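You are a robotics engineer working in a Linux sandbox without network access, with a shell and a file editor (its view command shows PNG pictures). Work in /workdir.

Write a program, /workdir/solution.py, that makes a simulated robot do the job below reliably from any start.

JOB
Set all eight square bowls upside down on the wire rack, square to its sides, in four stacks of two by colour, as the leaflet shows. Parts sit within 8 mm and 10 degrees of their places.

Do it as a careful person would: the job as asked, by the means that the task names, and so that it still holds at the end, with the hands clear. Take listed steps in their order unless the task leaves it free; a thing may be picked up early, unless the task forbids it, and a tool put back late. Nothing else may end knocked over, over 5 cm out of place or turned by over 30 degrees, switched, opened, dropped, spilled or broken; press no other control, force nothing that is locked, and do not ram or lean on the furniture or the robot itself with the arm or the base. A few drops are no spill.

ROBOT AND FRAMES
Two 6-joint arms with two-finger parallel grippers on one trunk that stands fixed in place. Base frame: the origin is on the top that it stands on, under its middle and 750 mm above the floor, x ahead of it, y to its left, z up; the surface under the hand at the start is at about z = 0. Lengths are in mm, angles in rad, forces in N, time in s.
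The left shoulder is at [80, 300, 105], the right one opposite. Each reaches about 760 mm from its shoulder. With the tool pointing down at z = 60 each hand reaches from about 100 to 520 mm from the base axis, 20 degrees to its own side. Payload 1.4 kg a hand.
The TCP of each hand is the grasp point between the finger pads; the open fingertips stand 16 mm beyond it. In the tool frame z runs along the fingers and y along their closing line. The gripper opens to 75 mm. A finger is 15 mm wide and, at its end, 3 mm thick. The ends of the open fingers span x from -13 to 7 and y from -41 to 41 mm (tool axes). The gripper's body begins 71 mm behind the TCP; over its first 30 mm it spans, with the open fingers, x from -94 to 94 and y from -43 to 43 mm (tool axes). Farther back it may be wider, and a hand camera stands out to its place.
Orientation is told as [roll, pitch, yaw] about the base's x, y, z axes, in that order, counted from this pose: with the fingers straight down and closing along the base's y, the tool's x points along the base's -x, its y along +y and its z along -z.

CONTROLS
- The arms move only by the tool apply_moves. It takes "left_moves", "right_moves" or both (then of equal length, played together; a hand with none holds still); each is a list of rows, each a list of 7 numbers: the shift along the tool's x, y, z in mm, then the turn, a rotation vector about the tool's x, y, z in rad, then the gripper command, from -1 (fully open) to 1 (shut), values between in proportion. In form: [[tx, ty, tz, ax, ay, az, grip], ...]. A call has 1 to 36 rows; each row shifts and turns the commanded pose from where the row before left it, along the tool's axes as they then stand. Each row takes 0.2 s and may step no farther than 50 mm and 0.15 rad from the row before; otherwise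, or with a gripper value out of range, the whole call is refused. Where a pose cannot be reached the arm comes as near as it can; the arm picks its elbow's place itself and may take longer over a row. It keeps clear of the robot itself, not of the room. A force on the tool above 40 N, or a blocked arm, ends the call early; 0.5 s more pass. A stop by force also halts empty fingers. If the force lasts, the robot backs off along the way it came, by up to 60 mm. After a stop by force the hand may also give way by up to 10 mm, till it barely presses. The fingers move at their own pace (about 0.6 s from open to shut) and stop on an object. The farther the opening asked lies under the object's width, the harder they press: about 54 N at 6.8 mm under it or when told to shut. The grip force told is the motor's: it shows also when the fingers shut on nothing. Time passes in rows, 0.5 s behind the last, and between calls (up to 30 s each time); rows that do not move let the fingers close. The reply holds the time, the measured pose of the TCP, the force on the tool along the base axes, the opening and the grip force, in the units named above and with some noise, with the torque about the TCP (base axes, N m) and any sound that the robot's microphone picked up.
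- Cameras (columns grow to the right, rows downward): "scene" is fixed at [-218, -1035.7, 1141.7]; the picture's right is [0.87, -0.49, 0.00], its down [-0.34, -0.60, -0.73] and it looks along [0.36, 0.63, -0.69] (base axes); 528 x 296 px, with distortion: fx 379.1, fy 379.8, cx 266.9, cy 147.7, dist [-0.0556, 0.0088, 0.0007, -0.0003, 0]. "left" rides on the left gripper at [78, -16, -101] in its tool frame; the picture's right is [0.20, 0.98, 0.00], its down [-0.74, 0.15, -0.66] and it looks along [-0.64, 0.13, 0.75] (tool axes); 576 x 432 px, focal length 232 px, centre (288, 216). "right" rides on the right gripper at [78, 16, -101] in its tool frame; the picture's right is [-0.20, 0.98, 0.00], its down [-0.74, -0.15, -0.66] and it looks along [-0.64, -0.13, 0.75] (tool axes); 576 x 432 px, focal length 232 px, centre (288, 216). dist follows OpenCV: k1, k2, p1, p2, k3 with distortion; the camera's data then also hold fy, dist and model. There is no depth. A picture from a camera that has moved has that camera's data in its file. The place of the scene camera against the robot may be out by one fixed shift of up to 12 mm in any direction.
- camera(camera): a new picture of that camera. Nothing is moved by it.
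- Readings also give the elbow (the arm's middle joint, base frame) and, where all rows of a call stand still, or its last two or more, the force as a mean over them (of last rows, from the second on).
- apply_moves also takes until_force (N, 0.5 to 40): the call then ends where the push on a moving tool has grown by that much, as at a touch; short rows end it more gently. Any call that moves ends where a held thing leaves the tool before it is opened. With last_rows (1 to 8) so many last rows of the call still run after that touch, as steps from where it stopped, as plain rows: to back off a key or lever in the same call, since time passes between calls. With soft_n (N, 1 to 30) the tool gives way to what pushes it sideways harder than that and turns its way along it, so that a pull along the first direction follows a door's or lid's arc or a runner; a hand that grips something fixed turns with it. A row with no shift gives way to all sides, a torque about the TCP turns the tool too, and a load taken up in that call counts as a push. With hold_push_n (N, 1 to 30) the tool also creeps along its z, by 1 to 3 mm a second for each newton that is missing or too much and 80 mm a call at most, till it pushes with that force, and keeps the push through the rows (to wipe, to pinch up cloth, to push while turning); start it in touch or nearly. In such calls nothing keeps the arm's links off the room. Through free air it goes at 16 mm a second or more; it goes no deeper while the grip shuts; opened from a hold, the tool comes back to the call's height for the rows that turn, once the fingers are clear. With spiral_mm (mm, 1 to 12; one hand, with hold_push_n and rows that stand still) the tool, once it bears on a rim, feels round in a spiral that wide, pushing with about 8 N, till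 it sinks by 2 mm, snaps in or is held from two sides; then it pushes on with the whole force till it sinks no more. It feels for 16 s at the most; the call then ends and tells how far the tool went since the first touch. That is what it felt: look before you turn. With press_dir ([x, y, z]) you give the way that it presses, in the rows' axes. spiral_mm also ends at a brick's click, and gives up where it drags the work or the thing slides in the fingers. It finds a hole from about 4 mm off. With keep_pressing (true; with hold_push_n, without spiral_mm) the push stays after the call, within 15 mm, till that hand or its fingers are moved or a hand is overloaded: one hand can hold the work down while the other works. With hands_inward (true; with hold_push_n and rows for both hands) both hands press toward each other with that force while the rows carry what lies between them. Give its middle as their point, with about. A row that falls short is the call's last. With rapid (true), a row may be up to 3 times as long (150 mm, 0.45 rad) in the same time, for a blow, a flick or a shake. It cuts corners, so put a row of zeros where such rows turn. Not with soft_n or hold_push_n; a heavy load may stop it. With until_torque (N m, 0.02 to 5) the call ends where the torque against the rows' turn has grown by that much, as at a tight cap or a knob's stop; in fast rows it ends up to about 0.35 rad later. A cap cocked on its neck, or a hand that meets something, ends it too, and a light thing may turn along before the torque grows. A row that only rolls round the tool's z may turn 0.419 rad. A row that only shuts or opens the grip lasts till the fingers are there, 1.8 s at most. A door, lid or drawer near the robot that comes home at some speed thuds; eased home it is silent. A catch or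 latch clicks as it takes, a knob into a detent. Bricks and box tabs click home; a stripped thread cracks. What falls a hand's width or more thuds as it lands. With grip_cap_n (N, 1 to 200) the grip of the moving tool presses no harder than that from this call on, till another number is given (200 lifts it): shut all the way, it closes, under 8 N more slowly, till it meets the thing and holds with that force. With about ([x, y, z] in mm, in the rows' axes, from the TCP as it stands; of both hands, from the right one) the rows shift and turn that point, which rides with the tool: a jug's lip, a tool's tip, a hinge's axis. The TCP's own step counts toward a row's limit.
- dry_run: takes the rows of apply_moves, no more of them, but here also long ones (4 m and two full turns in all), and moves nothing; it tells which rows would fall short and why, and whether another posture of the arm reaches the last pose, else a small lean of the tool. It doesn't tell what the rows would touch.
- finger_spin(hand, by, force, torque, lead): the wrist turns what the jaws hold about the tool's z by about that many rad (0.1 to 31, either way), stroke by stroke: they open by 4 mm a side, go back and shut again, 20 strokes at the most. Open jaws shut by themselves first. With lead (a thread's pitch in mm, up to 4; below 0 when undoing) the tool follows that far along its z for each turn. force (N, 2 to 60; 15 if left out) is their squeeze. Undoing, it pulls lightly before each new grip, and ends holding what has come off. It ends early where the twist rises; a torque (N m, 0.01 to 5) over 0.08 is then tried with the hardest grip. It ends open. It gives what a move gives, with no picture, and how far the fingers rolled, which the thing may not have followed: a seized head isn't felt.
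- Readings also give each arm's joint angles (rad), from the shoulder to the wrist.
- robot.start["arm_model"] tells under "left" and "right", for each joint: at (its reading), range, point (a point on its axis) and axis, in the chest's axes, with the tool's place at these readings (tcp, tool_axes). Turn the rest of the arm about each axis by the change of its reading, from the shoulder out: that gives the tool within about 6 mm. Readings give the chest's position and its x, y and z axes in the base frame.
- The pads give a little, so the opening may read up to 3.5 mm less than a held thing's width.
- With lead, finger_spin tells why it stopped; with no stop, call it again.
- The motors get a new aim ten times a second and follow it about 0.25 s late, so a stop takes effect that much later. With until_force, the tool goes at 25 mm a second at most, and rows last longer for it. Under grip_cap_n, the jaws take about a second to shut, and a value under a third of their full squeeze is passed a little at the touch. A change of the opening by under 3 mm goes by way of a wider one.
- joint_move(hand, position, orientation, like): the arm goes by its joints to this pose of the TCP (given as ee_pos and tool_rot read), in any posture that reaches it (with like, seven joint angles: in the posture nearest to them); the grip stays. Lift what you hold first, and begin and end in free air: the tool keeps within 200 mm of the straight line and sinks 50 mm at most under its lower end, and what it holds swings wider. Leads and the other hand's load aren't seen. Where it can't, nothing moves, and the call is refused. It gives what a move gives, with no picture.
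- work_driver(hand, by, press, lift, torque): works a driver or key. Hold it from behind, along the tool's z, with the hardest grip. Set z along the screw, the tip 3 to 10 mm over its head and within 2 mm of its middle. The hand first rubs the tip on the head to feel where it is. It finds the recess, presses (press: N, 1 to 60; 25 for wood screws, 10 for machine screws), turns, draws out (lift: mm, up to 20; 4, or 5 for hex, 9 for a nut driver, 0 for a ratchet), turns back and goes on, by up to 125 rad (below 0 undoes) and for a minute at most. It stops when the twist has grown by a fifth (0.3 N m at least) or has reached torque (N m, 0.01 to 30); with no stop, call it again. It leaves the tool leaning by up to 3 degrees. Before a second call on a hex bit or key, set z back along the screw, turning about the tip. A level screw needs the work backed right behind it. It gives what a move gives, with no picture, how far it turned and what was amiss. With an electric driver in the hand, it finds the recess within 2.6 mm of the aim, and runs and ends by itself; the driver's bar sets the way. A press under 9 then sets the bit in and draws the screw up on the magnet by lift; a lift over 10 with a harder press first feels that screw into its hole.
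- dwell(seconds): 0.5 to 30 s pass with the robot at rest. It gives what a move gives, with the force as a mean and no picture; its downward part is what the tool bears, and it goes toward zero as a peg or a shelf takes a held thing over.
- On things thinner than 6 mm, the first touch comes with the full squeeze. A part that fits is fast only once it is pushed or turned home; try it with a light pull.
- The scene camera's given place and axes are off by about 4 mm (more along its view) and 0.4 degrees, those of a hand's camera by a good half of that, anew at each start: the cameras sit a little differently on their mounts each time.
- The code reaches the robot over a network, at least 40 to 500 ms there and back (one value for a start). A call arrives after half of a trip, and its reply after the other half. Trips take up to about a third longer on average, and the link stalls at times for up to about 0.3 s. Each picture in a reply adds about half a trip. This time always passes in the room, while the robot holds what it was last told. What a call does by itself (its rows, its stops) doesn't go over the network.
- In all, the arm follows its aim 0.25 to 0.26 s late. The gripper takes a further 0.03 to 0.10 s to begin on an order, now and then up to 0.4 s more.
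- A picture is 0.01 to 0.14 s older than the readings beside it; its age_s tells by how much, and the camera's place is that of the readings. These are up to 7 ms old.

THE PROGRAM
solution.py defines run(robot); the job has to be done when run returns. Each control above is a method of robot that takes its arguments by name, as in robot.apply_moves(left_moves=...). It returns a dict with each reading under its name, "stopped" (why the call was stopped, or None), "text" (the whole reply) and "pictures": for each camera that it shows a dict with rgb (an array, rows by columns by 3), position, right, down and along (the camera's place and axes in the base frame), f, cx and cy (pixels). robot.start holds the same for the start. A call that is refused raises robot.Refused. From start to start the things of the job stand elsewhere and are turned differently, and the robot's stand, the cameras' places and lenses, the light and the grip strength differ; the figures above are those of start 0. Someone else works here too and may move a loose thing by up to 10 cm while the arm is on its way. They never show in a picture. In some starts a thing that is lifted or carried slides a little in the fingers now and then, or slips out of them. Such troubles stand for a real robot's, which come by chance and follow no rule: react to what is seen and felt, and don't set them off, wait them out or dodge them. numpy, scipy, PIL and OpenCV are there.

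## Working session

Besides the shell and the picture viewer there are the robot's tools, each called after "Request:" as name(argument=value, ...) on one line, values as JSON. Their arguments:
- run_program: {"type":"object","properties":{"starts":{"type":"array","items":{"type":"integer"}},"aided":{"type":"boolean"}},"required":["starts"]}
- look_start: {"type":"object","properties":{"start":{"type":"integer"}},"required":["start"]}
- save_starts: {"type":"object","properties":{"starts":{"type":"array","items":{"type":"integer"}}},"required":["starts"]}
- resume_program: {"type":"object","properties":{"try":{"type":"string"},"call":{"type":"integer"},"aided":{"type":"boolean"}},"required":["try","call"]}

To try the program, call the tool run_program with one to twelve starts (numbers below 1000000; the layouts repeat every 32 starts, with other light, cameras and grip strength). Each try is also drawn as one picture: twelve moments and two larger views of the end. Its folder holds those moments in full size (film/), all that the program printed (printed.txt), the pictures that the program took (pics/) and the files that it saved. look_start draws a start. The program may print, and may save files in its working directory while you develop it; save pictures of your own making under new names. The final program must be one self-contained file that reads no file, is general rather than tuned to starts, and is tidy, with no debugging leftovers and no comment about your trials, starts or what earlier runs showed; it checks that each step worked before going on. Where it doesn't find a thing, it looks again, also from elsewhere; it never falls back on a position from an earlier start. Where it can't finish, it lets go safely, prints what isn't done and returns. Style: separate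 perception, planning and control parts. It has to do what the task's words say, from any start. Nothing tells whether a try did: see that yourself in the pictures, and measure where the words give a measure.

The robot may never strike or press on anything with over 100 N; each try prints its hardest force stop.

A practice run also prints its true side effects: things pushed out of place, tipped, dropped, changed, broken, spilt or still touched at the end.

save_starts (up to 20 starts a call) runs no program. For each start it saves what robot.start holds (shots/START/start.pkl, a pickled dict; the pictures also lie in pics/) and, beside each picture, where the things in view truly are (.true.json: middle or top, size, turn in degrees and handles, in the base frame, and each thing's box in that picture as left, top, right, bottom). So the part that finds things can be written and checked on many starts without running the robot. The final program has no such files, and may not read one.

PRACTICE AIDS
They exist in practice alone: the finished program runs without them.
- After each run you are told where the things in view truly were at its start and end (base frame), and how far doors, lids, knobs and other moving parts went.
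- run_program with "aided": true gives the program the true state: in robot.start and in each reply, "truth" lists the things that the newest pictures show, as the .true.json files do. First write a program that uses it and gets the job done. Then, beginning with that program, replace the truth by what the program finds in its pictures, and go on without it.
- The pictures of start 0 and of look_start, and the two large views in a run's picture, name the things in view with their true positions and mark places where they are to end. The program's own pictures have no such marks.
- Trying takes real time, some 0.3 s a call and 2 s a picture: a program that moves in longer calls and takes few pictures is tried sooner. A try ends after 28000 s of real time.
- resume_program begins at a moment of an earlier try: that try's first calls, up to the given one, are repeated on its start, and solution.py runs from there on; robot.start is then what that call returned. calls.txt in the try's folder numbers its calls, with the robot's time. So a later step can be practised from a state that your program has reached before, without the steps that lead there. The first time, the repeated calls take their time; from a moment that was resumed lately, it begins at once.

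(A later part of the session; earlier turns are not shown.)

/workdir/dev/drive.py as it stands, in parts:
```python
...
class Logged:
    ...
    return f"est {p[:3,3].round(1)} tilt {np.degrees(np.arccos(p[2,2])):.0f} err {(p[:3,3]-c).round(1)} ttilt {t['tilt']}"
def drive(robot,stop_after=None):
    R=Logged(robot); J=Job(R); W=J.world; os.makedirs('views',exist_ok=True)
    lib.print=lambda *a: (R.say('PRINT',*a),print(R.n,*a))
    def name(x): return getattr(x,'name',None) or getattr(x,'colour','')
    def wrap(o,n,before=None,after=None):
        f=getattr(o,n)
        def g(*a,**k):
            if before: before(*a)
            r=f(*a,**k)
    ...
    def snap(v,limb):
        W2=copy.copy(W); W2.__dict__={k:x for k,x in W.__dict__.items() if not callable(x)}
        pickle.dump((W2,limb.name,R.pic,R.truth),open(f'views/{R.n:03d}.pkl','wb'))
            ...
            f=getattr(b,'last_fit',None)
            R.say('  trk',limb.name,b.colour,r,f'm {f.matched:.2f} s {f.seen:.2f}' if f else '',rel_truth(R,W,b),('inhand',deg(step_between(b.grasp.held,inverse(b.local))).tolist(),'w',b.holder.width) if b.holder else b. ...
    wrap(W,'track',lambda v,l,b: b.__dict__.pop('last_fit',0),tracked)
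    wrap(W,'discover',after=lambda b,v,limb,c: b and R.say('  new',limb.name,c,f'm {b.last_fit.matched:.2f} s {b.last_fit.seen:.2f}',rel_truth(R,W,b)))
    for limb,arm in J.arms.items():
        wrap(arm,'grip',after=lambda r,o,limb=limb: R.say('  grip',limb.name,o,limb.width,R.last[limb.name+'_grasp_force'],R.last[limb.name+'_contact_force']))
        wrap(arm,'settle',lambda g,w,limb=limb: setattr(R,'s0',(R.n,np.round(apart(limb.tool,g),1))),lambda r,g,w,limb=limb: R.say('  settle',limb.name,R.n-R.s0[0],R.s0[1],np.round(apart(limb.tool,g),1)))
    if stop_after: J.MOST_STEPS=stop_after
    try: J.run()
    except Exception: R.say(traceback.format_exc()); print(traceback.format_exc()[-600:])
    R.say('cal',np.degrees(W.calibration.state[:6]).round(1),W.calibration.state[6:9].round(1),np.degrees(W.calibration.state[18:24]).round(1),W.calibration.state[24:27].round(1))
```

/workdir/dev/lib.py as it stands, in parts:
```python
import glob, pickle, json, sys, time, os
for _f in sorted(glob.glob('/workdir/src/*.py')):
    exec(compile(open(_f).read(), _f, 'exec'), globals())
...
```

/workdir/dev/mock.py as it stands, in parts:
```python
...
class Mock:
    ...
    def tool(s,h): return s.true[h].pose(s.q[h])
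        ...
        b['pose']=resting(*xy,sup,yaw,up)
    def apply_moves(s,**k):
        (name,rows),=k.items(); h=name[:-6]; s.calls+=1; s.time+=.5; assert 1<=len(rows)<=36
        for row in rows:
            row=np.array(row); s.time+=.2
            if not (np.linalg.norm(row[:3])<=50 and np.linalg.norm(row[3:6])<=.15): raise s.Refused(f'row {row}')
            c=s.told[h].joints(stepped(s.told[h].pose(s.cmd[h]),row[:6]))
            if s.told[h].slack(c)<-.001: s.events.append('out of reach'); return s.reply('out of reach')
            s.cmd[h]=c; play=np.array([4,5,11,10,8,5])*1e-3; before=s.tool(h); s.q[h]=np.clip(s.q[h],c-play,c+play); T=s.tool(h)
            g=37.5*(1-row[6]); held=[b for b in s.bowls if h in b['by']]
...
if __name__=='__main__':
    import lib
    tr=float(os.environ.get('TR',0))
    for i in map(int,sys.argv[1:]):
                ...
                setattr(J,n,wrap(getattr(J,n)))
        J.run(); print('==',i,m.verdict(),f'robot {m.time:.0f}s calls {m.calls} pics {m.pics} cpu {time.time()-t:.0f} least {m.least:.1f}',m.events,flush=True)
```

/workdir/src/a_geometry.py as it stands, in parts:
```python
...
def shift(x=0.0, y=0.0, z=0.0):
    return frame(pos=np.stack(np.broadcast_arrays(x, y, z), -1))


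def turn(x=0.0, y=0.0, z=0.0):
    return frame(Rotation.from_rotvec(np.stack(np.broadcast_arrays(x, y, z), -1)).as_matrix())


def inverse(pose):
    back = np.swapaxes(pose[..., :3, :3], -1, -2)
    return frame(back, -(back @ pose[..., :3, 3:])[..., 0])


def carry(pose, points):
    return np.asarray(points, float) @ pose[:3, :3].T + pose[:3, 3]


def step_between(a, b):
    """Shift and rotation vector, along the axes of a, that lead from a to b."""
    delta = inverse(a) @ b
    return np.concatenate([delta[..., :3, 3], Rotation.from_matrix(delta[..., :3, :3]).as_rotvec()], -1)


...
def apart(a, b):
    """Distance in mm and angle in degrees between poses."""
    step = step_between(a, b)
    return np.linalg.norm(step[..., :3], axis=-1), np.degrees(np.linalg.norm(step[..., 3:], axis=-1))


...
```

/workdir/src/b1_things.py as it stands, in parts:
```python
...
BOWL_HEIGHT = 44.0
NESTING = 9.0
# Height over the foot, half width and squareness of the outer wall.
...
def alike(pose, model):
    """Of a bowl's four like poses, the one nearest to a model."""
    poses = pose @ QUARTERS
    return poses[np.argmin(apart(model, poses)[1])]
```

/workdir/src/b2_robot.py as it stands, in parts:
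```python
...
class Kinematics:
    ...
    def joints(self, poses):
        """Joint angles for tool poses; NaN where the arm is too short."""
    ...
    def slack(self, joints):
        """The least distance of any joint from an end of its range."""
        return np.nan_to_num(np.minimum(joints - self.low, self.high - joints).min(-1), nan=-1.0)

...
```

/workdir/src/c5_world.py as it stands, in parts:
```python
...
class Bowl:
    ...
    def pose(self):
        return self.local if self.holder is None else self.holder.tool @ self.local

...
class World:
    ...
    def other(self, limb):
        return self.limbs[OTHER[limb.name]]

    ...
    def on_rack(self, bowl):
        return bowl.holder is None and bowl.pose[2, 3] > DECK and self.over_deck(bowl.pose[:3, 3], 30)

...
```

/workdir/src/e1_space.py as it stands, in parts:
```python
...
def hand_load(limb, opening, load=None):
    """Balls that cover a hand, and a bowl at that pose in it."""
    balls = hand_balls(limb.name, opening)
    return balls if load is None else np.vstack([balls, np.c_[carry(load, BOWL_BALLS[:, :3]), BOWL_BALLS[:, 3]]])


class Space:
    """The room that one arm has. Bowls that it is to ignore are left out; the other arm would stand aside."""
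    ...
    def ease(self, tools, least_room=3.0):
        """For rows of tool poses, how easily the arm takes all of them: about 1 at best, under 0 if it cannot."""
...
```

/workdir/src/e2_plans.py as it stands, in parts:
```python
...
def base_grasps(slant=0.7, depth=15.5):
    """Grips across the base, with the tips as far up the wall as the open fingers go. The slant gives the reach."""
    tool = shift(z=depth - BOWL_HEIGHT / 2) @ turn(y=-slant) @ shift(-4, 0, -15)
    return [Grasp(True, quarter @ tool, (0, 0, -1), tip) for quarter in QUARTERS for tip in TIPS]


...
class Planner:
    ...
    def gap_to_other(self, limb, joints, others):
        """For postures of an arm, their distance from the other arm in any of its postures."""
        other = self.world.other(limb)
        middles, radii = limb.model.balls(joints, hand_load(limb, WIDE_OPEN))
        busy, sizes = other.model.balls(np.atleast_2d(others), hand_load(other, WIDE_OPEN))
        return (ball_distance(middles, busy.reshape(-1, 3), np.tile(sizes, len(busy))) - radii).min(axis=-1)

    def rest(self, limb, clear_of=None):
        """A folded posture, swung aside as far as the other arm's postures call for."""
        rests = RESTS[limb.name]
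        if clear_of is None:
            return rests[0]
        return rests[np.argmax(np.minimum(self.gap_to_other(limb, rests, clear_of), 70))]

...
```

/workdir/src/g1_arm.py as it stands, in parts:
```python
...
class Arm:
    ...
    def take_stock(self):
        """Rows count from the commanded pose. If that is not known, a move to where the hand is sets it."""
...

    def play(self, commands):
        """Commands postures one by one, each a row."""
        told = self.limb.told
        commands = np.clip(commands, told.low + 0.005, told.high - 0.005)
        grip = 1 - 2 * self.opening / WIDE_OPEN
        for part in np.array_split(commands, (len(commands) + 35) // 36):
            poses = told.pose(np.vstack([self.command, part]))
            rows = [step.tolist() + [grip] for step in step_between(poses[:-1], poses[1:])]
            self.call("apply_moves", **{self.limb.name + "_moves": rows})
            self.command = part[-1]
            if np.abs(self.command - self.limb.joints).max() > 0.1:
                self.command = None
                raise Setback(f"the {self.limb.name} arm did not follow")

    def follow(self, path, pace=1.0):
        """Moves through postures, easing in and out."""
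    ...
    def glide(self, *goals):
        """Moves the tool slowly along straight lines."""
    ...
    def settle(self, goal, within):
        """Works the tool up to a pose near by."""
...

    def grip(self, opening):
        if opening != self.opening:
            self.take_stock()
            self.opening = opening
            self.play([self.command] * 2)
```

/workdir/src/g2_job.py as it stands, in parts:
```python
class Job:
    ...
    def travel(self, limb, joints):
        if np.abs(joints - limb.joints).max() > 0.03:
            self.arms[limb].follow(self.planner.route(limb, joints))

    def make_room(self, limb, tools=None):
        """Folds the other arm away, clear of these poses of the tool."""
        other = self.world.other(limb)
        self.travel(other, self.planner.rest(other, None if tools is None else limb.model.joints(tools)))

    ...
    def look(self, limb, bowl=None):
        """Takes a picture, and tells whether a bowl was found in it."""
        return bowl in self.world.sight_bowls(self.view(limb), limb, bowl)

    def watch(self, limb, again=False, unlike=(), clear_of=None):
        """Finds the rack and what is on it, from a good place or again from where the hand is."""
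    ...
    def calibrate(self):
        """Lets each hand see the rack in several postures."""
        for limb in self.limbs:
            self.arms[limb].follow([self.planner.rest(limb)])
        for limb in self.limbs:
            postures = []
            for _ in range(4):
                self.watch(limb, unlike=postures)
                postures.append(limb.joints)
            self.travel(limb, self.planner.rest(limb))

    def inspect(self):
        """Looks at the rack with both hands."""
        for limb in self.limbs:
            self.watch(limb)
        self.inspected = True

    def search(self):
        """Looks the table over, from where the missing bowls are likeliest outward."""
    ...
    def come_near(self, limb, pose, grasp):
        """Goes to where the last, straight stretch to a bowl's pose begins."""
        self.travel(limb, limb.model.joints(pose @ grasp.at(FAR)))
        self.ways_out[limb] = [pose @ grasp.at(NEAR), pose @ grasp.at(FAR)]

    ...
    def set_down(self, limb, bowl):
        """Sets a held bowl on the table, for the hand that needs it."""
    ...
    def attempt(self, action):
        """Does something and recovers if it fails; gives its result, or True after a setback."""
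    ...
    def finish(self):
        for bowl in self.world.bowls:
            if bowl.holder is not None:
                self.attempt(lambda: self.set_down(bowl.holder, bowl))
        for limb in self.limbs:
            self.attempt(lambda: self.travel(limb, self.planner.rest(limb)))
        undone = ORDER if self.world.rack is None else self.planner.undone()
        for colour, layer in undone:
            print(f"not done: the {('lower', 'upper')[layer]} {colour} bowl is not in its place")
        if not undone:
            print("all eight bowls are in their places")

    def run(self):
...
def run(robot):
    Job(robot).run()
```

```bash
cd /workdir; python - <<'E'
s=open('src/g2_job.py').read()
s=s.replace('''        other = self.world.other(limb)
        self.travel(other, self.planner.rest(other, None if tools is None else limb.model.joints(tools)))
''','''        other = self.world.other(limb)
        postures = limb.joints if tools is None else np.vstack([limb.joints, limb.model.joints(tools)])
        self.travel(other, self.planner.rest(other, postures))
''')
s=s.replace("self.arms[limb].follow([self.planner.rest(limb)])","self.arms[limb].follow(RESTS[limb.name][:1])")
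s=s.replace("            self.travel(limb, self.planner.rest(limb))\n\n    def inspect","\n    def inspect")
s=s.replace("            postures = []\n            for _ in range(4):\n                self.watch(limb, unlike","            postures = []\n            self.make_room(limb)\n            for _ in range(4):\n                self.watch(limb, unlike")
s=s.replace("lambda: self.travel(limb, self.planner.rest(limb))","lambda: self.make_room(limb)")
open('src/g2_job.py','w').write(s)
s=open('src/e2_plans.py').read()
s=s.replace("def rest(self, limb, clear_of=None):","def rest(self, limb, clear_of):").replace("        if clear_of is None:\n            return rests[0]\n","")
open('src/e2_plans.py','w').write(s)
s=open('dev/mock.py').read()
s=s.replace("    import lib\n","    import lib; lib.EDGE_LOSS=-.25\n")
s=s.replace("        J.run();","""            def rec(f=J.recover):
                W=J.world
                for b in W.bowls:
                    if W.on_rack(b) and not b.placed: print('    astray',b.colour,(inverse(W.rack)@b.pose)[:3,3].round(1),b.pose[2,2].round(3))
                f()
            J.recover=rec
        J.run();""")
open('dev/mock.py','w').write(s)
E
cd dev; (V=1 python mock.py 29 > /tmp/m1.txt 2>&1 &); V=1 python mock.py 9 2>&1 | tr '\n' ';' | sed "s/, ''//g; s/'//g"; sleep 10; echo; cat /tmp/m1.txt | tr '\n' ';' | sed "s/, ''//g; s/'//g"
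```

```text
50 search [];87 take [blue];100 hand_over [left, blue];122 stack [right, blue];151 take [pink];166 hand_over [right, pink];187 stack [left, pink];210 search [];217 take [green];228 hand_over [left, green];251 stack [right, green];279 take [yellow];297 hand_over [right, yellow];317 stack [left, yellow];343 take [blue];358 set_down [right, blue];375 take [blue];402 hand_over [left, blue];427 stack [right, blue];460 take [pink];473 set_down [left, pink];489 take [pink];510 hand_over [right, pink];533 stack [left, pink];560 take [green];573 set_down [right, green];584 take [green];607 hand_over [left, green];631 stack [right, green];661 take [yellow];676 set_down [left, yellow];689 take [yellow];709 hand_over [right, yellow];727 stack [left, yellow];all eight bowls are in their places;== 9 [2.8 0.2] robot 760s calls 260 pics 138 cpu 86 least 12.6 [];
```

```bash
cd /workdir; sed -i "s|glob.glob('/workdir/src/\*.py')|glob.glob(os.environ.get('SRC','/workdir/src')+'/*.py')|" dev/lib.py
cat > dev/snap.sh <<'E'
# usage: sh dev/snap.sh [steps]  -> dev solution.py running a snapshot of src with logging
d=/workdir/snap/$(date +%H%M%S); mkdir -p $d; cp /workdir/src/*.py $d/
cat > /workdir/solution.py <<X
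import sys, os; sys.path.insert(0,'/workdir/dev'); os.environ['SRC']='$d'
from drive import drive
def run(robot): drive(robot,${1:-60})
X
E
sh dev/snap.sh 60; cat /tmp/m1.txt | tail -1
```

```text
(no output)
```

Request:
run_program(starts=[1,2,3], aided=true)

```text
start 1: the program ran to its end; ended at 2286 s after 914 calls; force stops 0; side effects: yellow bowl on the floor; picture: runs/016_start1/film.png
truly, at the start (base frame, mm): square bowl middle [300.0, 286.0, 22.0], turned -91.0 degrees; square bowl middle [422.0, -405.0, 22.0], turned -124.0 degrees; square bowl middle [251.0, 435.0, 22.0], turned -176.0 degrees; square bowl middle [436.0, -238.0, 22.0], turned -84.0 degrees; square bowl middle [458.0, 320.0, 22.0], turned 138.0 degrees; square bowl middle [245.0, -230.0, 22.0], turned -72.0 degrees; square bowl middle [434.0, 460.0, 22.0], turned 0.0 degrees; square bowl middle [254.0, -420.0, 22.0], turned -35.0 degrees; bowl leaflet middle [616.0, -350.0, 133.0], turned -90.0 degrees; wire rack middle [383.0, 12.0, 86.0], turned -90.0 degrees
truly, at the end (base frame, mm): square bowl middle [335.0, 79.0, 171.0], turned 0.0 degrees; square bowl middle [434.0, 75.0, 181.0], turned 1.0 degrees; square bowl middle [434.0, 75.0, 171.0], turned 91.0 degrees; square bowl middle [335.0, -39.0, 171.0], turned -179.0 degrees; square bowl middle [334.0, -39.0, 182.0], turned 91.0 degrees; square bowl middle [433.0, -34.0, 171.0], turned 0.0 degrees; square bowl middle [433.0, -34.0, 181.0], turned 90.0 degrees; wire rack middle [384.0, 12.0, 86.0], turned -90.0 degrees; bowl leaflet middle [616.0, -350.0, 133.0], turned -90.0 degrees
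287 the blue bowl is not seen where it was
310 the left arm stopped short: out of reach
310 the pink bowl has left the fingers
/workdir/dev/drive.py:25: RuntimeWarning: invalid value encountered in arccos
  return f"est {p[:3,3].round(1)} tilt {np.degrees(np.arccos(p[2,2])):.0f} err {(p[:3,3]-c).round(1)} ttilt {t['tilt']}"
528 the left arm stopped short: out of reach
528 the yellow bowl has left the fingers
575 the right arm stopped short: out of reach
612 the right arm did not follow
705 the green bowl is not seen where it was
747 the bowls on the rack have moved
750 the left arm stopped short: stopped in row 27 (left hand): the held thing left the tool; the commanded pose is now the measured one
750 the yellow bowl has left the fingers
833 the left arm stopped short: stopped in row 16 (left hand): the held thing left the tool; the commanded pose is now the measured one
833 the yellow bowl has left the fingers
914 not done: the lower blue bowl is not in its place
914 not done: the upper blue bowl is not in its place
914 not done: the upper yellow bowl is not in its place

start 2: the program ran to its end; ended at 1141 s after 596 calls; force stops 0; side effects: none; picture: runs/016_start2/film.png
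truly, at the start (base frame, mm): square bowl middle [278.0, 195.0, 22.0], turned 0.0 degrees; square bowl middle [432.0, -515.0, 22.0], turned -25.0 degrees; square bowl middle [233.0, 390.0, 22.0], turned -98.0 degrees; square bowl middle [437.0, -296.0, 22.0], turned -158.0 degrees; square bowl middle [467.0, 225.0, 22.0], turned -77.0 degrees; square bowl middle [244.0, -321.0, 22.0], turned 135.0 degrees; square bowl middle [445.0, 414.0, 22.0], turned -92.0 degrees; square bowl middle [246.0, -480.0, 22.0], turned 53.0 degrees; bowl leaflet middle [617.0, -431.0, 133.0], turned -91.0 degrees; wire rack middle [383.0, -38.0, 86.0], turned -90.0 degrees
truly, at the end (base frame, mm): square bowl middle [339.0, 27.0, 171.0], turned 178.0 degrees; square bowl middle [339.0, 27.0, 181.0], turned -92.0 degrees; square bowl middle [433.0, 26.0, 181.0], turned 179.0 degrees; square bowl middle [433.0, 26.0, 171.0], turned -91.0 degrees; square bowl middle [334.0, -90.0, 171.0], turned 90.0 degrees; square bowl middle [334.0, -90.0, 181.0], turned 90.0 degrees; square bowl middle [431.0, -90.0, 171.0], turned 88.0 degrees; square bowl middle [431.0, -90.0, 181.0], turned 178.0 degrees; wire rack middle [383.0, -38.0, 86.0], turned -90.0 degrees; bowl leaflet middle [617.0, -431.0, 133.0], turned -91.0 degrees
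169 the right arm stopped short: stopped in row 14 (right hand): the held thing left the tool; the commanded pose is now the measured one
169 the green bowl has left the fingers
328 the right arm stopped short: out of reach
328 the blue bowl has left the fingers
596 all eight bowls are in their places

start 3: the program ran to its end; ended at 2711 s after 1132 calls; force stops 0; side effects: none; picture: runs/016_start3/film.png
truly, at the start (base frame, mm): square bowl middle [291.0, 226.0, 22.0], turned -66.0 degrees; square bowl middle [427.0, -412.0, 22.0], turned 176.0 degrees; square bowl middle [285.0, 358.0, 22.0], turned -97.0 degrees; square bowl middle [406.0, -285.0, 22.0], turned 98.0 degrees; square bowl middle [553.0, 216.0, 22.0], turned -128.0 degrees; square bowl middle [221.0, -328.0, 22.0], turned 37.0 degrees; square bowl middle [466.0, 503.0, 22.0], turned -1.0 degrees; square bowl middle [269.0, -539.0, 22.0], turned 37.0 degrees; wire rack middle [383.0, -38.0, 86.0], turned -90.0 degrees; bowl leaflet middle [616.0, -468.0, 133.0], turned -91.0 degrees
truly, at the end (base frame, mm): square bowl middle [291.0, 226.0, 22.0], turned -66.0 degrees; square bowl middle [336.0, 26.0, 171.0], turned 0.0 degrees; square bowl middle [433.0, 26.0, 181.0], turned 178.0 degrees; square bowl middle [433.0, 26.0, 171.0], turned -92.0 degrees; square bowl middle [334.0, -79.0, 171.0], turned -87.0 degrees; square bowl middle [359.0, -163.0, 185.0], turned 73.0 degrees; square bowl middle [428.0, -91.0, 171.0], turned -1.0 degrees; square bowl middle [428.0, -91.0, 181.0], turned 89.0 degrees; wire rack middle [383.0, -38.0, 86.0], turned -90.0 degrees; bowl leaflet middle [616.0, -468.0, 133.0], turned -91.0 degrees
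67 the right arm stopped short: stopped in row 12 (right hand): the held thing left the tool; the commanded pose is now the measured one
67 the blue bowl has left the fingers
232 the yellow bowl is not seen where it was
279 the left arm stopped short: stopped in row 5 (left hand): the held thing left the tool; the commanded pose is now the measured one
279 the yellow bowl has left the fingers
338 the blue bowl has slipped
338 the blue bowl has left the fingers
485 the left arm stopped short: out of reach
485 the pink bowl has left the fingers
568 the blue bowl is not seen where it was
576 the blue bowl is not seen where it was
731 the blue bowl is not seen where it was
956 the right arm stopped short: stopped in row 6 (right hand): the held thing left the tool; the commanded pose is now the measured one
956 the green bowl has left the fingers
1032 the green bowl is not seen where it was
1040 the green bowl is not seen where it was
1132 not done: the lower blue bowl is not in its place
1132 not done: the lower green bowl is not in its place
1132 not done: the upper blue bowl is not in its place
1132 not done: the upper green bowl is not in its place
1132 not done: the upper yellow bowl is not in its place
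```

```bash
cd /workdir; for i in 1 2 3; do ls -l --time-style=full-iso runs/016_start$i/trace.txt runs/016_start$i/solution.py | cut -c24-70; done; grep -E "==|PRINT|!!" runs/016_start2/trace.txt | cut -c1-220
```

```text
t   148 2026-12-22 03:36:25.018623871 +0000 run
t 60158 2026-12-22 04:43:08.253525157 +0000 run
t   148 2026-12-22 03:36:26.630281855 +0000 run
t 47419 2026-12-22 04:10:10.213452861 +0000 run
t   148 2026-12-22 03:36:25.380622929 +0000 run
t 79574 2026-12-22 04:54:26.025549929 +0000 run
 23   67.6 == search
 35  102.7 == take blue
 49  123.1 == hand_over left blue  
 63  152.1 == stack right blue  
 86  197.2 == take pink
103  222.5 == hand_over right pink  
116  249.7 == stack left pink  
139  290.8 == take green
152  312.6 == hand_over left green  
166  339.6 == stack right green  
169  355.4 !! apply_moves stopped in row 14 (right hand): the held thing left the tool; the commanded pose is now the measured one ['heard: thud', 'stopped in row 14 (right hand): the held thing left the tool; the comman
169  355.4 PRINT the right arm stopped short: stopped in row 14 (right hand): the held thing left the tool; the commanded pose is now the measured one
169  355.4 == recover
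169  355.4 PRINT the green bowl has left the fingers
171  357.4 == search
208  458.7 == take green
224  476.8 == hand_over left green  
237  502.1 == stack right green  
252  529.6 == take yellow
269  558.7 == hand_over right yellow  
287  592.6 == stack left yellow  
308  621.0 == take blue
319  639.7 == set_down right blue
328  659.6 !! apply_moves None ["right hand out of reach, approached as far as the arm can: row 1 (row 1: the arm can't take that pose from this posture; short by 0.0 mm and 0.052 rad)"]
328  659.6 PRINT the right arm stopped short: out of reach
328  659.6 == recover
328  659.6 PRINT the blue bowl has left the fingers
330  662.8 == search
337  686.9 == take blue
355  709.8 == hand_over left blue  
369  735.0 == stack right blue  
391  775.5 == take pink
408  798.4 == set_down left pink
418  816.3 == take pink
432  840.5 == hand_over right pink  
449  867.8 == stack left pink  
470  903.3 == take green
480  921.2 == set_down right green
491  943.5 == take green
508  970.6 == hand_over left green  
523 1000.0 == stack right green  
540 1034.7 == take yellow
555 1060.2 == hand_over right yellow  
572 1095.6 == stack left yellow  
596 1141.4 PRINT all eight bowls are in their places
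```

View /workdir/runs/016_start2/film.png

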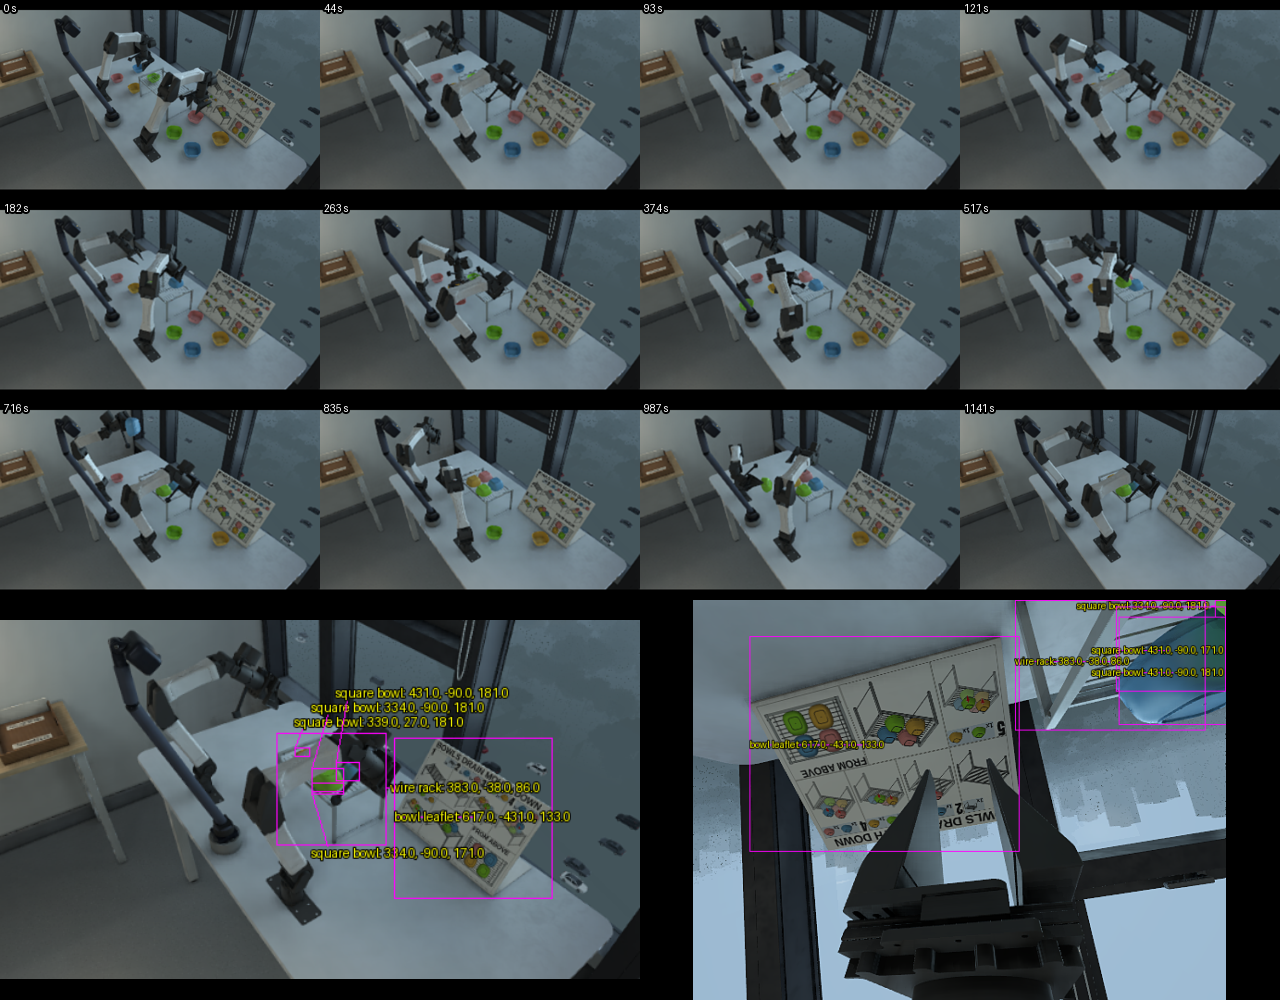

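```bash
cd /workdir; show(){ awk -v a=$2 -v b=$3 '$1>=a && $1<=b' runs/016_start$1/trace.txt | grep -v "None$" | grep -E "inhand|grip|!!|==|settle" | sed 's/est .*err/err/' | cut -c1-170; echo; }; show 2 152 169; show 3 50 67; show 3 262 279; show 3 322 338; show 3 940 956; show 1 725 750; show 1 815 833
```

```text
152  312.6   trk left green True m 0.95 s 0.88 err [-3.   1.2  0.3] ttilt 2 ('inhand', [0.9, -0.2, 2.0, 2.4, -0.0, 1.7], 'w', 2.4)
152  312.6 == hand_over left green  
155  322.3   trk left green True m 0.97 s 0.88 err [-2.2 -3.8  1.6] ttilt 105 ('inhand', [0.2, -0.4, 2.8, 2.6, 0.6, 2.1], 'w', 2.4)
156  323.7   grip right 75.0 75.0 0.1 [-0.7, 0.1, -0.3]
158  330.8   trk right green True m 0.99 s 0.57 err [-4.5 -3.2  4.3] ttilt 105 ('inhand', [0.6, -4.4, 3.8, 2.0, -1.1, 1.8], 'w', 2.4)
160  333.7   settle right 1 [2.9 0.7] [1.  0.2]
161  333.7   trk right green True m 1.00 s 0.84 err [-3.6 -3.2  2.5] ttilt 105 ('inhand', [0.8, -2.8, 2.5, 0.8, -0.2, 0.6], 'w', 2.4)
163  336.4   grip right 63.0 73.2 59.5 [6.2, 1.2, 2.6]
164  337.6   grip left 36.0 36.2 0.0 [-0.1, -0.9, 1.6]
166  339.6   trk right green True m 1.00 s 0.91 err [-4.2 -2.5  2.7] ttilt 105 ('inhand', [-0.8, -0.2, -0.3, 0.1, -0.2, 0.6], 'w', 73.2)
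166  339.6 == stack right green  
169  355.4 !! apply_moves stopped in row 14 (right hand): the held thing left the tool; the commanded pose is now the measured one ['heard: thud', 'stopped in row 14 (rig
169  355.4 == recover

 51  135.4   trk left blue True m 0.94 s 0.88 err [-4.8  7.3  3.3] ttilt 2 ('inhand', [1.8, -0.3, -0.7, 0.5, 1.0, 0.4], 'w', 2.3)
 51  135.4 == hand_over left blue  
 54  146.1   trk left blue True m 0.97 s 0.88 err [-3.2 -2.   3.9] ttilt 99 ('inhand', [1.3, -0.2, 0.5, 1.5, 0.4, 0.4], 'w', 2.3)
 54  146.1   grip right 75.0 75.0 0.1 [0.9, -0.6, -1.2]
 56  154.1   trk right blue True m 0.88 s 0.60 err [0.4 0.2 6.5] ttilt 99 ('inhand', [0.5, 2.3, 1.6, -1.3, -0.2, -1.2], 'w', 2.3)
 59  158.2   settle right 2 [4.6 0.6] [0.8 0.5]
 60  158.2   trk right blue True m 0.94 s 1.00 err [-0.1  0.7  5.9] ttilt 99 ('inhand', [0.2, 2.4, 3.5, 1.5, -0.7, 0.2], 'w', 2.3)
 62  161.4   grip right 63.0 73.4 44.5 [-1.7, -6.7, -0.6]
 63  162.7   grip left 36.0 36.5 0.1 [-2.1, 0.4, -0.1]
 65  164.8   trk right blue True m 0.99 s 0.91 err [-2.2  1.9  6. ] ttilt 101 ('inhand', [-2.4, -0.5, -2.2, -2.5, 2.5, -2.8], 'w', 72.1)
 65  164.8 == stack right blue  
 67  175.2 !! apply_moves stopped in row 12 (right hand): the held thing left the tool; the commanded pose is now the measured one ['heard: thud', 'stopped in row 12 (rig
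 67  175.2 == recover

262  556.5   trk left yellow True m 0.88 s 1.00 err [ 0.3 -1.2  5.3] ttilt 107 ('inhand', [-0.8, -2.7, -1.2, 2.0, -0.2, 1.9], 'w', 2.4)
264  559.5   grip left 63.0 73.5 46.1 [-1.7, 3.2, -0.8]
265  560.8   grip right 36.0 36.4 0.1 [-0.9, -2.1, -2.7]
267  562.8   trk left yellow True m 0.85 s 0.92 err [ 0.1 -6.7  9.7] ttilt 107 ('inhand', [-1.7, 2.0, -4.7, 2.3, 5.8, 3.5], 'w', 73.0)
267  562.8 == stack left yellow  
271  573.5   trk left yellow True m 0.91 s 0.92 err [-1.9 -0.5 -0.2] ttilt 177 ('inhand', [-3.5, 0.7, -0.3, 1.2, 0.3, -0.5], 'w', 71.9)
276  579.9   settle left 4 [6.2 1.9] [1.1 0.2]
278  579.9   trk left yellow True m 0.93 s 0.92 err [-0.7  0.4  0.4] ttilt 177 ('inhand', [-3.5, 0.6, -0.3, 0.7, 0.3, -0.7], 'w', 71.9)
279  583.0 !! apply_moves stopped in row 5 (left hand): the held thing left the tool; the commanded pose is now the measured one ['stopped in row 5 (left hand): the held 
279  583.0 == recover

327  664.8   settle right 3 [5.3 0.8] [0.8 0. ]
333  670.4   settle right 4 [6.  0.6] [9.7 1.2]
334  671.7   grip right 0.0 2.5 50.3 [0.1, -2.9, 1.2]
336  674.2   trk right blue True m 0.89 s 0.80 err [ 2.9 -6.4  5.4] ttilt 2 ('inhand', [4.9, 0.5, 5.0, 0.6, 0.7, 0.6], 'w', 2.5)
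336  674.2 == set_down right blue
338  685.5 == recover

940 2191.7   settle right 4 [4.5 0.9] [2.2 0.3]
941 2193.2   grip right 75.0 75.2 0.1 [-0.5, -0.4, 0.8]
945 2201.3 == take green
946 2206.6   grip right 75.0 75.2 0.1 [2.2, 0.4, 2.5]
950 2214.0   settle right 1 [3.7 1. ] [0.6 0.3]
953 2217.5   grip right 63.0 71.2 41.5 [0.6, -2.1, 0.7]
955 2220.0   trk right green True m 0.92 s 0.71 err [ 1.5 -2.9  0.6] ttilt 177 ('inhand', [0.8, -0.9, -4.6, -2.2, -1.0, -0.8], 'w', 71.2)
955 2220.0 == set_down right green
956 2223.4 !! apply_moves stopped in row 6 (right hand): the held thing left the tool; the commanded pose is now the measured one ['stopped in row 6 (right hand): the hel
956 2223.4 == recover

725 1756.8   trk right yellow True m 0.78 s 0.82 err [ 1.5 -3.6  5. ] ttilt 88 ('inhand', [4.1, 0.8, 1.3, 1.3, -1.9, -2.0], 'w', 2.4)
726 1758.6   grip left 75.0 74.9 0.0 [-1.1, -0.7, 0.4]
728 1763.3   trk left yellow True m 0.96 s 0.64 err [ 0.5 -2.5  2.9] ttilt 88 ('inhand', [-1.5, -0.8, 1.6, 2.0, -0.5, 2.3], 'w', 2.4)
731 1768.4   settle left 2 [2.4 0.1] [1.1 0.2]
732 1768.4   trk left yellow True m 0.99 s 0.87 err [ 2.1 -2.8  4.4] ttilt 88 ('inhand', [-0.8, 0.0, 0.4, 2.1, -0.1, 2.3], 'w', 2.4)
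734 1772.2   grip left 63.0 73.0 59.4 [-1.9, 4.1, -0.1]
735 1773.5   grip right 36.0 36.3 0.0 [-0.8, -0.8, 1.1]
737 1775.7   trk left yellow True m 0.99 s 0.90 err [ 2.5 -2.5  4.7] ttilt 88 ('inhand', [1.3, 0.3, -0.7, -0.2, -0.6, 0.4], 'w', 73.0)
737 1775.7 == stack left yellow  
743 1797.8   trk left yellow True m 0.93 s 0.68 err [0.6 0.  1.2] ttilt 176 ('inhand', [0.1, 0.5, -2.7, 1.6, 2.3, 1.7], 'w', 71.8)
745 1803.4   settle left 1 [3.6 0.9] [1.  0.3]
747 1803.4   trk left yellow True m 0.95 s 0.61 err [ 0.3 -1.   2.2] ttilt 178 ('inhand', [0.1, 0.3, -2.9, 1.1, 2.3, 1.2], 'w', 71.7)
747 1803.4 == recover
748 1807.5 == set_down left yellow
750 1820.6 !! apply_moves stopped in row 27 (left hand): the held thing left the tool; the commanded pose is now the measured one ['stopped in row 27 (left hand): the hel
750 1820.6 == recover

821 2023.2 == take yellow
822 2027.7   grip left 75.0 75.0 0.1 [1.1, 0.8, 2.4]
825 2037.4   settle left 0 [1.3 0.3] [1.3 0.3]
828 2040.9   grip left 63.0 73.0 56.1 [-2.6, 0.4, 4.2]
830 2043.5   trk left yellow True m 0.99 s 0.91 err [-7.7  0.2  2. ] ttilt 180 ('inhand', [1.2, 1.0, -0.8, 1.9, -0.1, 0.4], 'w', 73.0)
830 2043.5 == stack left yellow  
833 2057.7 !! apply_moves stopped in row 16 (left hand): the held thing left the tool; the commanded pose is now the measured one ['heard: thud', 'stopped in row 16 (left
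833 2057.7 == recover
```

```bash
cd /workdir; cat > dev/holds.py <<'E'
import sys,re,glob
for run in sys.argv[1:]:
  for d in sorted(glob.glob(f'/workdir/runs/{run}*')):
    print(d[-10:]); cur={}; 
    for l in open(d+'/trace.txt'):
        w=l.split()
        if len(w)<4 or not w[0].isdigit(): continue
        n,t=int(w[0]),float(w[1])
        if w[2]=='grip':
            h,o,wd=w[3],float(w[4]),float(w[5])
            if o in (0.,63.) or 55<o<74 or o<5: cur[h]=[t,f"{n} {h[0]} {'P' if o<10 else 'B'} w{wd} f{float(w[6]):.0f}:"]
            elif h in cur: print(' ',cur.pop(h)[1],'| open')
        if w[2]=='trk' and 'inhand' in l and w[3] in cur:
            v=eval(l[l.index("('inhand'"):])
            if (v[3]>10)==('B' in cur[w[3]][1]): cur[w[3]][1]+=f" +{t-cur[w[3]][0]:.0f}s w{v[3]} ({v[1][0]:.0f},{v[1][2]:.0f},{v[1][4]:.0f}°)"
        if 'left the tool' in l and w[2]=='!!':
            h='left' if '(left' in l else 'right'
            if h in cur: c=cur.pop(h); print(' ',c[1],f'| DROP +{t-c[0]:.0f}s','thud' in l)
E
python dev/holds.py 016
```

```text
016_start1
  44 l P w2.3 f60: +3s w2.3 (-1,0,1°) +14s w2.3 (-2,0,1°) | open
  57 r B w73.3 f52: +4s w73.3 (2,-1,-0°) +30s w72.9 (2,-1,-1°) +37s w72.9 (2,-1,-1°) | open
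  92 r P w2.1 f60: +2s w2.1 (-0,2,-0°) +14s w2.1 (2,-0,0°) | open
  105 l B w73.0 f56: +3s w73.0 (1,-1,-0°) +22s w72.4 (1,-1,-1°) +27s w72.4 (1,-1,-1°) | open
  136 l P w2.4 f60: +3s w2.3 (-2,2,1°) +15s w2.3 (-2,2,1°) | open
  152 r B w72.0 f54: +4s w72.0 (-4,2,-1°) +27s w72.0 (-4,2,-2°) +32s w71.9 (-4,2,-2°) | open
  185 r P w2.4 f60: +2s w2.4 (2,-2,-0°) +16s w2.4 (1,-3,0°) | open
  197 l B w73.3 f58: +4s w73.3 (-0,-3,2°) +19s w73.2 (-1,0,-1°) +24s w73.2 (-1,-0,-1°) | open
  229 r P w2.5 f60: +3s w2.4 (1,0,-0°) +15s w2.4 (0,0,1°) | open
  251 l P w2.3 f60: +3s w2.3 (1,1,-0°) +11s w2.3 (0,2,0°) | open
  263 r B w72.7 f56: +4s w72.7 (2,-2,-0°) +28s w72.4 (3,-2,-1°) +34s w72.4 (2,-2,-0°) | open
  299 l P w2.3 f60: +3s w2.3 (-0,4,1°) +15s w2.3 (0,3,-0°) | open
  327 r P w2.2 f60: +3s w2.2 (1,2,0°) +10s w2.2 (4,-1,-0°) | open
  339 l B w72.9 f58: +4s w72.9 (-0,-0,-1°) +23s w72.8 (-0,-0,-2°) +28s w71.6 (-1,-2,-0°) | open
  370 r P w2.2 f60: +3s w2.2 (-0,-1,-1°) +17s w2.2 (-0,-2,-1°) | open
  394 l P w2.3 f60: +3s w2.3 (1,0,-0°) +12s w2.3 (1,1,-1°) | open
  407 r B w72.9 f58: +4s w72.9 (2,-0,0°) +19s w72.8 (2,-1,-0°) +26s w72.7 (2,-1,-1°) | open
  517 l P w2.5 f60: +2s w2.5 (5,2,1°) +16s w2.5 (4,4,1°) | open
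  721 r P w2.4 f60: +3s w2.4 (1,3,-0°) +10s w2.4 (4,1,-2°) | open
  734 l B w73.0 f59: +4s w73.0 (1,-1,-1°) +26s w71.8 (0,-3,2°) +31s w71.7 (0,-3,2°) | DROP +48s False
  828 l B w73.0 f56: +3s w73.0 (1,-1,-0°) | DROP +17s True
016_start2
  47 l P w2.2 f59: +2s w2.2 (-1,0,0°) +13s w2.2 (-1,1,1°) | open
  60 r B w73.1 f53: +3s w73.1 (-2,1,-0°) +30s w73.0 (-2,1,0°) +36s w72.8 (-2,0,-0°) | open
  101 r P w2.2 f58: +2s w2.2 (2,2,0°) +14s w2.2 (2,2,1°) | open
  113 l B w73.0 f50: +3s w73.0 (3,-1,0°) +27s w71.8 (2,-2,2°) +33s w71.8 (2,-2,2°) | open
  150 l P w2.4 f59: +2s w2.4 (1,2,-0°) +12s w2.4 (0,3,1°) | open
  163 r B w73.2 f60: +3s w73.2 (-1,-0,-0°) | DROP +19s True
  222 l P w2.3 f59: +2s w2.3 (3,-1,1°) +14s w2.3 (3,-2,2°) | open
  234 r B w73.0 f56: +3s w73.0 (-2,1,0°) +18s w72.9 (-1,0,-0°) +21s w72.9 (-1,0,-0°) | open
  267 r P w2.2 f59: +2s w2.2 (-1,1,-0°) +12s w2.2 (-2,2,2°) | open
  284 l B w73.0 f59: +3s w73.0 (4,-3,-1°) +12s w72.9 (3,-2,-2°) +18s w72.9 (3,-1,-3°) | open
  317 r P w2.6 f59: +2s w2.2 (1,1,-0°) +15s w2.2 (2,-2,-1°) | open
  353 l P w2.3 f59: +2s w2.3 (-0,2,-1°) +13s w2.3 (-0,2,-1°) | open
  366 r B w73.6 f57: +3s w73.6 (-1,0,-0°) +17s w73.6 (-1,0,-1°) +22s w73.6 (-1,-0,-1°) | open
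  406 l P w2.4 f59: +2s w2.4 (-3,-0,-1°) +11s w2.4 (-2,-0,-2°) | open
  430 r P w2.2 f59: +2s w2.2 (-0,-0,-0°) +12s w2.2 (1,-0,-0°) | open
  446 l B w72.8 f59: +3s w72.8 (1,-0,-1°) +22s w72.8 (1,-0,-2°) +26s w72.8 (1,-0,-2°) | open
  478 r P w2.4 f59: +2s w2.4 (-1,0,-0°) +14s w2.4 (-1,0,-0°) | open
  506 l P w2.4 f59: +2s w2.4 (-0,0,-0°) +13s w2.4 (-1,1,0°) | open
  520 r B w72.9 f55: +3s w72.9 (-3,3,-0°) +23s w72.8 (-3,3,-0°) +26s w72.8 (-3,3,-0°) | open
  553 r P w2.2 f59: +2s w2.2 (1,0,-0°) +17s w2.2 (1,1,0°) | open
  569 l B w73.3 f57: +3s w73.3 (-1,1,-1°) +20s w73.2 (-1,1,-1°) +26s w73.2 (-1,1,-1°) | open
016_start3
  49 l P w2.3 f50: +2s w2.3 (2,-1,1°) +13s w2.3 (1,0,0°) | open
  62 r B w73.4 f44: +3s w72.1 (-2,-2,2°) | DROP +14s True
  89 l P w2.7 f50: +2s w2.7 (-2,2,-1°) +9s w2.7 (-2,2,-0°) | open
  101 r B w73.1 f47: +3s w73.1 (-2,1,-0°) +15s w73.0 (-2,1,-0°) +21s w73.0 (-2,2,-1°) | open
  134 r P w2.3 f50: +2s w2.3 (2,0,-0°) +15s w2.3 (1,-1,0°) | open
  150 l B w72.7 f49: +3s w72.6 (0,-0,-0°) +26s w72.6 (0,-1,-1°) +32s w72.6 (0,-1,-0°) | open
  191 l P w2.6 f50: +2s w2.6 (-1,-6,-0°) +13s w2.6 (-1,-6,0°) | open
  203 r B w73.5 f46: +3s w73.1 (-1,-1,2°) +18s w73.0 (-1,-1,2°) +24s w72.7 (-1,-2,2°) | open
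  247 r P w2.4 f50: +2s w2.4 (2,-3,1°) +14s w2.4 (-0,-0,1°) | open
  264 l B w73.5 f46: +3s w73.0 (-2,-5,6°) +14s w71.9 (-4,-0,0°) +20s w71.9 (-4,-0,0°) | DROP +24s False
  299 l B w73.4 f46: +2s w72.4 (-1,-1,-0°) +10s w72.4 (-1,-1,-1°) +14s w72.4 (-1,-1,-1°) | open
  334 r P w2.5 f50: +2s w2.5 (5,5,1°) | open
  350 l P w2.6 f50: +2s w2.6 (-2,1,0°) +11s w2.6 (-1,-1,1°) | open
  363 r B w72.9 f47: +3s w72.8 (-2,2,-2°) +25s w71.9 (-2,2,-2°) +29s w71.9 (-2,2,-2°) | open
  474 l P w2.5 f50: +2s w2.6 (1,1,1°) +15s w2.3 (-0,2,-2°) | open
  828 r P w2.3 f50: +2s w2.3 (-2,2,1°) +10s w2.3 (-1,2,1°) | open
  843 l B w73.2 f48: +3s w73.2 (1,-0,-0°) +22s w73.1 (1,-0,-0°) +29s w73.1 (0,-0,-0°) | open
  882 r P w2.7 f50: +2s w2.7 (2,2,-0°) +14s w2.7 (2,5,1°) | open
  908 l P w2.3 f50: +3s w2.3 (-1,2,-0°) +13s w2.4 (-1,0,0°) | open
  922 r B w73.1 f47: +3s w73.1 (3,-3,-0°) +28s w71.8 (2,-4,2°) +32s w71.8 (2,-4,2°) | open
  953 r B w71.2 f42: +2s w71.2 (1,-5,-1°) | DROP +6s False
```

```bash
cd /workdir; python - <<'E'
s=open('src/g1_arm.py').read()
s=s.replace("    def play(self, commands):","    def play(self, commands, **options):").replace('''**{self.limb.name + "_moves": rows})''','''**{self.limb.name + "_moves": rows}, **options)''')
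s=s.replace('''    def grip(self, opening):
        if opening != self.opening:
            self.take_stock()
            self.opening = opening
            self.play([self.command] * 2)''','''    def grip(self, opening, force=200):
        if opening != self.opening:
            self.take_stock()
            self.opening = opening
            self.play([self.command] * 2, grip_cap_n=force)''')
open('src/g1_arm.py','w').write(s)
s=open('src/b1_things.py').read().replace("NESTING = 9.0","NESTING = 10.0"); open('src/b1_things.py','w').write(s)
s=open('dev/drive.py').read()
s=s.replace("def drive(robot,stop_after=None):","def drive(robot,stop_after=None,main=None):").replace("    try: J.run()\n","    try: main(J,R) if main else J.run()\n").replace("np.arccos(p[2,2])","np.arccos(np.clip(p[2,2],-1,1))")
open('dev/drive.py','w').write(s)
E
cat > dev/exp_hold.py <<'E'
from drive import *
def main(J,R):
    W,P=J.world,J.planner
    J.calibrate()
    for _ in range(8):
        held=[b for b in W.bowls if b.holder and b.grasp.by_base]
        if held: break
        J.attempt(J.step)
    b=held[0]; limb=b.holder; arm=J.arms[limb]; col=b.colour
    J.set_down(limb,b)
    rng=np.random.default_rng(int(abs(R.start['left_ee_pos'][0])*1000))
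    combos=[(F,be,d) for F in (8,18,35,200) for be in (.7,.35) for d in (15.5,12)]+[(30,.35,3.5),(30,.7,3.5)]
    rng.shuffle(combos); out=open('hold.txt','w',buffering=1)
    for F,be,d in combos:
        try:
            if b not in W.bowls:
                J.search_from=[b.pose[:3,3]]; J.search(); b=min([x for x in W.bowls if x.colour==col],key=lambda x:apart(x.pose,b.pose)[0])
            if b.mouth_up: break
            gs=base_grasps(be,d); sp=Space(W,limb,hand_load(limb,75),[b,W.other(limb)])
            m=sp.ease(b.pose@np.array([g.way for g in gs]))-np.array([g.flaw for g in gs])
            if m.max()<-1: out.write(f'{F} {be} {d} unreachable\n'); continue
            g=gs[m.argmax()]; pose=b.pose
            if apart(limb.tool,pose@g.at(FAR))[0]>25 or apart(limb.tool,pose@g.at(FAR))[1]>25: J.come_near(limb,pose,g)
            if not J.look(limb,b): continue
            pose=alike(b.pose,pose); arm.glide(pose@g.at(NEAR)); arm.settle(pose@g.at(NEAR),1.5); J.look(limb,b); pose=alike(b.pose,pose)
            arm.glide(pose@g.at(0))
            if d<15: arm.settle(pose@g.at(0),1.)
            if d<5: arm.glide(pose@g.at(-3))
            h=d-step_between(pose@g.at(0),pose@g.at(0))[2]+carry(inverse(pose),limb.tool[:3,3])[2]-g.tool[2,3]
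            arm.grip(63 if d>5 else 40,F); line=f"F{F} b{be} d{d} h{h:.1f} f{R.last[limb.name+'_grasp_force']:.0f} w {limb.width}"
            T=limb.tool; b.local,b.holder,b.grasp=inverse(T)@pose,limb,g; low=65 if d>5 else 44
            try:
                arm.glide(shift(z=20)@T); line+=f' {limb.width}'
                for k in range(5):
                    if limb.width<low: break
                    c=shift(*pose[:3,3]); ws=[shift(z=z)@c@turn(z=a)@turn(x=x,y=y)@inverse(c)@T for z,a,x,y in ((45,.2,.15,0),(25,-.2,-.1,.1),(50,0,0,-.1),(25,.2,.1,0),(40,-.2,-.15,0),(20,0,0,0))]
                    q=limb.model.joints(np.array(ws)); arm.follow(q[limb.model.slack(q)>.02],.6); line+=f' {limb.width}'
                line+=f" t{R.clock:.0f} f{R.last[limb.name+'_grasp_force']:.0f}"
                arm.glide(shift(z=2)@T)
            except Setback as e: line+=' DROP'
            out.write(line+'\n'); b.local,b.holder,b.support=pose,None,0.
            arm.grip(75); arm.glide(pose@g.at(FAR))
        except Setback as e: out.write(f'setback {e}\n')
E
sh dev/snap.sh; sed -i 's/^from drive import drive/from exp_hold import */; s/drive(robot,60)/drive(robot,60,main)/' solution.py; cat solution.py; cd dev; cat > /tmp/t.py <<'E'
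import sys; sys.path.insert(0,'/workdir/dev')
import os; os.chdir('/tmp')
from mock import *; import lib; lib.EDGE_LOSS=-.25
import mock; f=Mock.apply_moves; Mock.apply_moves=lambda s,grip_cap_n=None,**k: {**f(s,**k),'left_grasp_force':0,'right_grasp_force':0,'left_contact_force':0,'right_contact_force':0}
from exp_hold import *
drive(Mock(2),60,main)
E
python /tmp/t.py; cat /tmp/hold.txt
```

```text
import sys, os; sys.path.insert(0,'/workdir/dev'); os.environ['SRC']='/workdir/snap/045818'
from exp_hold import *
def run(robot): drive(robot,60,main)
, in main
    arm.grip(63 if d>5 else 40,F); line=f"F{F} b{be} d{d} h{h:.1f} f{R.last[limb.name+'_grasp_force']:.0f} w {limb.width}"
    ~~~~~~~~^^^^^^^^^^^^^^^^^^^^^
  File "/workdir/dev/drive.py", line 35, in g
    if after: after(r,*a)
              ~~~~~^^^^^^
  File "/workdir/dev/drive.py", line 55, in <lambda>
    wrap(arm,'grip',after=lambda r,o,limb=limb: R.say('  grip',limb.name,o,limb.width,R.last[limb.name+'_grasp_force'],R.last[limb.name+'_contact_force']))
                                                               ^^^^^^^^^
AttributeError: 'int' object has no attribute 'name'
```

```bash
cd /workdir; sed -i "s/after=lambda r,o,limb=limb: R.say('  grip'/after=lambda r,o,F=0,limb=limb: R.say('  grip'/" dev/drive.py; sed -i 's/def apply_moves(s,\*\*k):/def apply_moves(s,grip_cap_n=None,**k):/; s/r=dict(stopped=stopped,text=.., *clock=s.time)/r=dict(stopped=stopped,text="",clock=s.time,left_grasp_force=0,right_grasp_force=0,left_contact_force=[0,0,0],right_contact_force=[0,0,0])/' dev/mock.py;  python /tmp/t.py; cat /tmp/hold.txt
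```

```text
F18 b0.35 d15.5 h14.6 f0 w 72.5 72.5 72.5 72.5 72.5 72.5 72.5 t217 f0
F200 b0.35 d15.5 h14.6 f0 w 72.5 72.5 72.5 72.5 72.5 72.5 72.5 t265 f0
F8 b0.35 d12 h11.8 f0 w 63.0 63.0 t276 f0
F200 b0.7 d12 h11.8 f0 w 72.5 72.5 72.5 72.5 72.5 72.5 72.5 t328 f0
F30 b0.7 d3.5 h5.6 f0 w 40.0 40.0 t341 f0
F200 b0.35 d12 h11.8 f0 w 63.0 63.0 t353 f0
F35 b0.35 d15.5 h14.6 f0 w 72.5 72.5 72.5 72.5 72.5 72.5 72.5 t404 f0
F30 b0.35 d3.5 h5.6 f0 w 40.0 40.0 t416 f0
F8 b0.7 d15.5 h14.6 f0 w 72.5 72.5 72.5 72.5 72.5 72.5 72.5 t465 f0
F35 b0.35 d12 h11.1 f0 w 63.0 63.0 t480 f0
F35 b0.7 d12 h11.7 f0 w 63.0 63.0 t493 f0
F18 b0.7 d15.5 h14.4 f0 w 72.5 72.5 72.5 72.5 72.5 72.5 72.5 t540 f0
F8 b0.35 d15.5 h14.6 f0 w 72.5 72.5 72.5 72.5 72.5 72.5 72.5 t589 f0
F18 b0.35 d12 h11.8 f0 w 63.0 63.0 t604 f0
F200 b0.7 d15.5 h14.6 f0 w 72.5 72.5 72.5 72.5 72.5 72.5 72.5 t656 f0
F18 b0.7 d12 h11.8 f0 w 72.5 72.5 72.5 72.5 72.5 72.5 72.5 t704 f0
F8 b0.7 d12 h11.8 f0 w 72.5 72.5 72.5 72.5 72.5 72.5 72.5 t752 f0
F35 b0.7 d15.5 h14.6 f0 w 72.5 72.5 72.5 72.5 72.5 72.5 72.5 t803 f0
```

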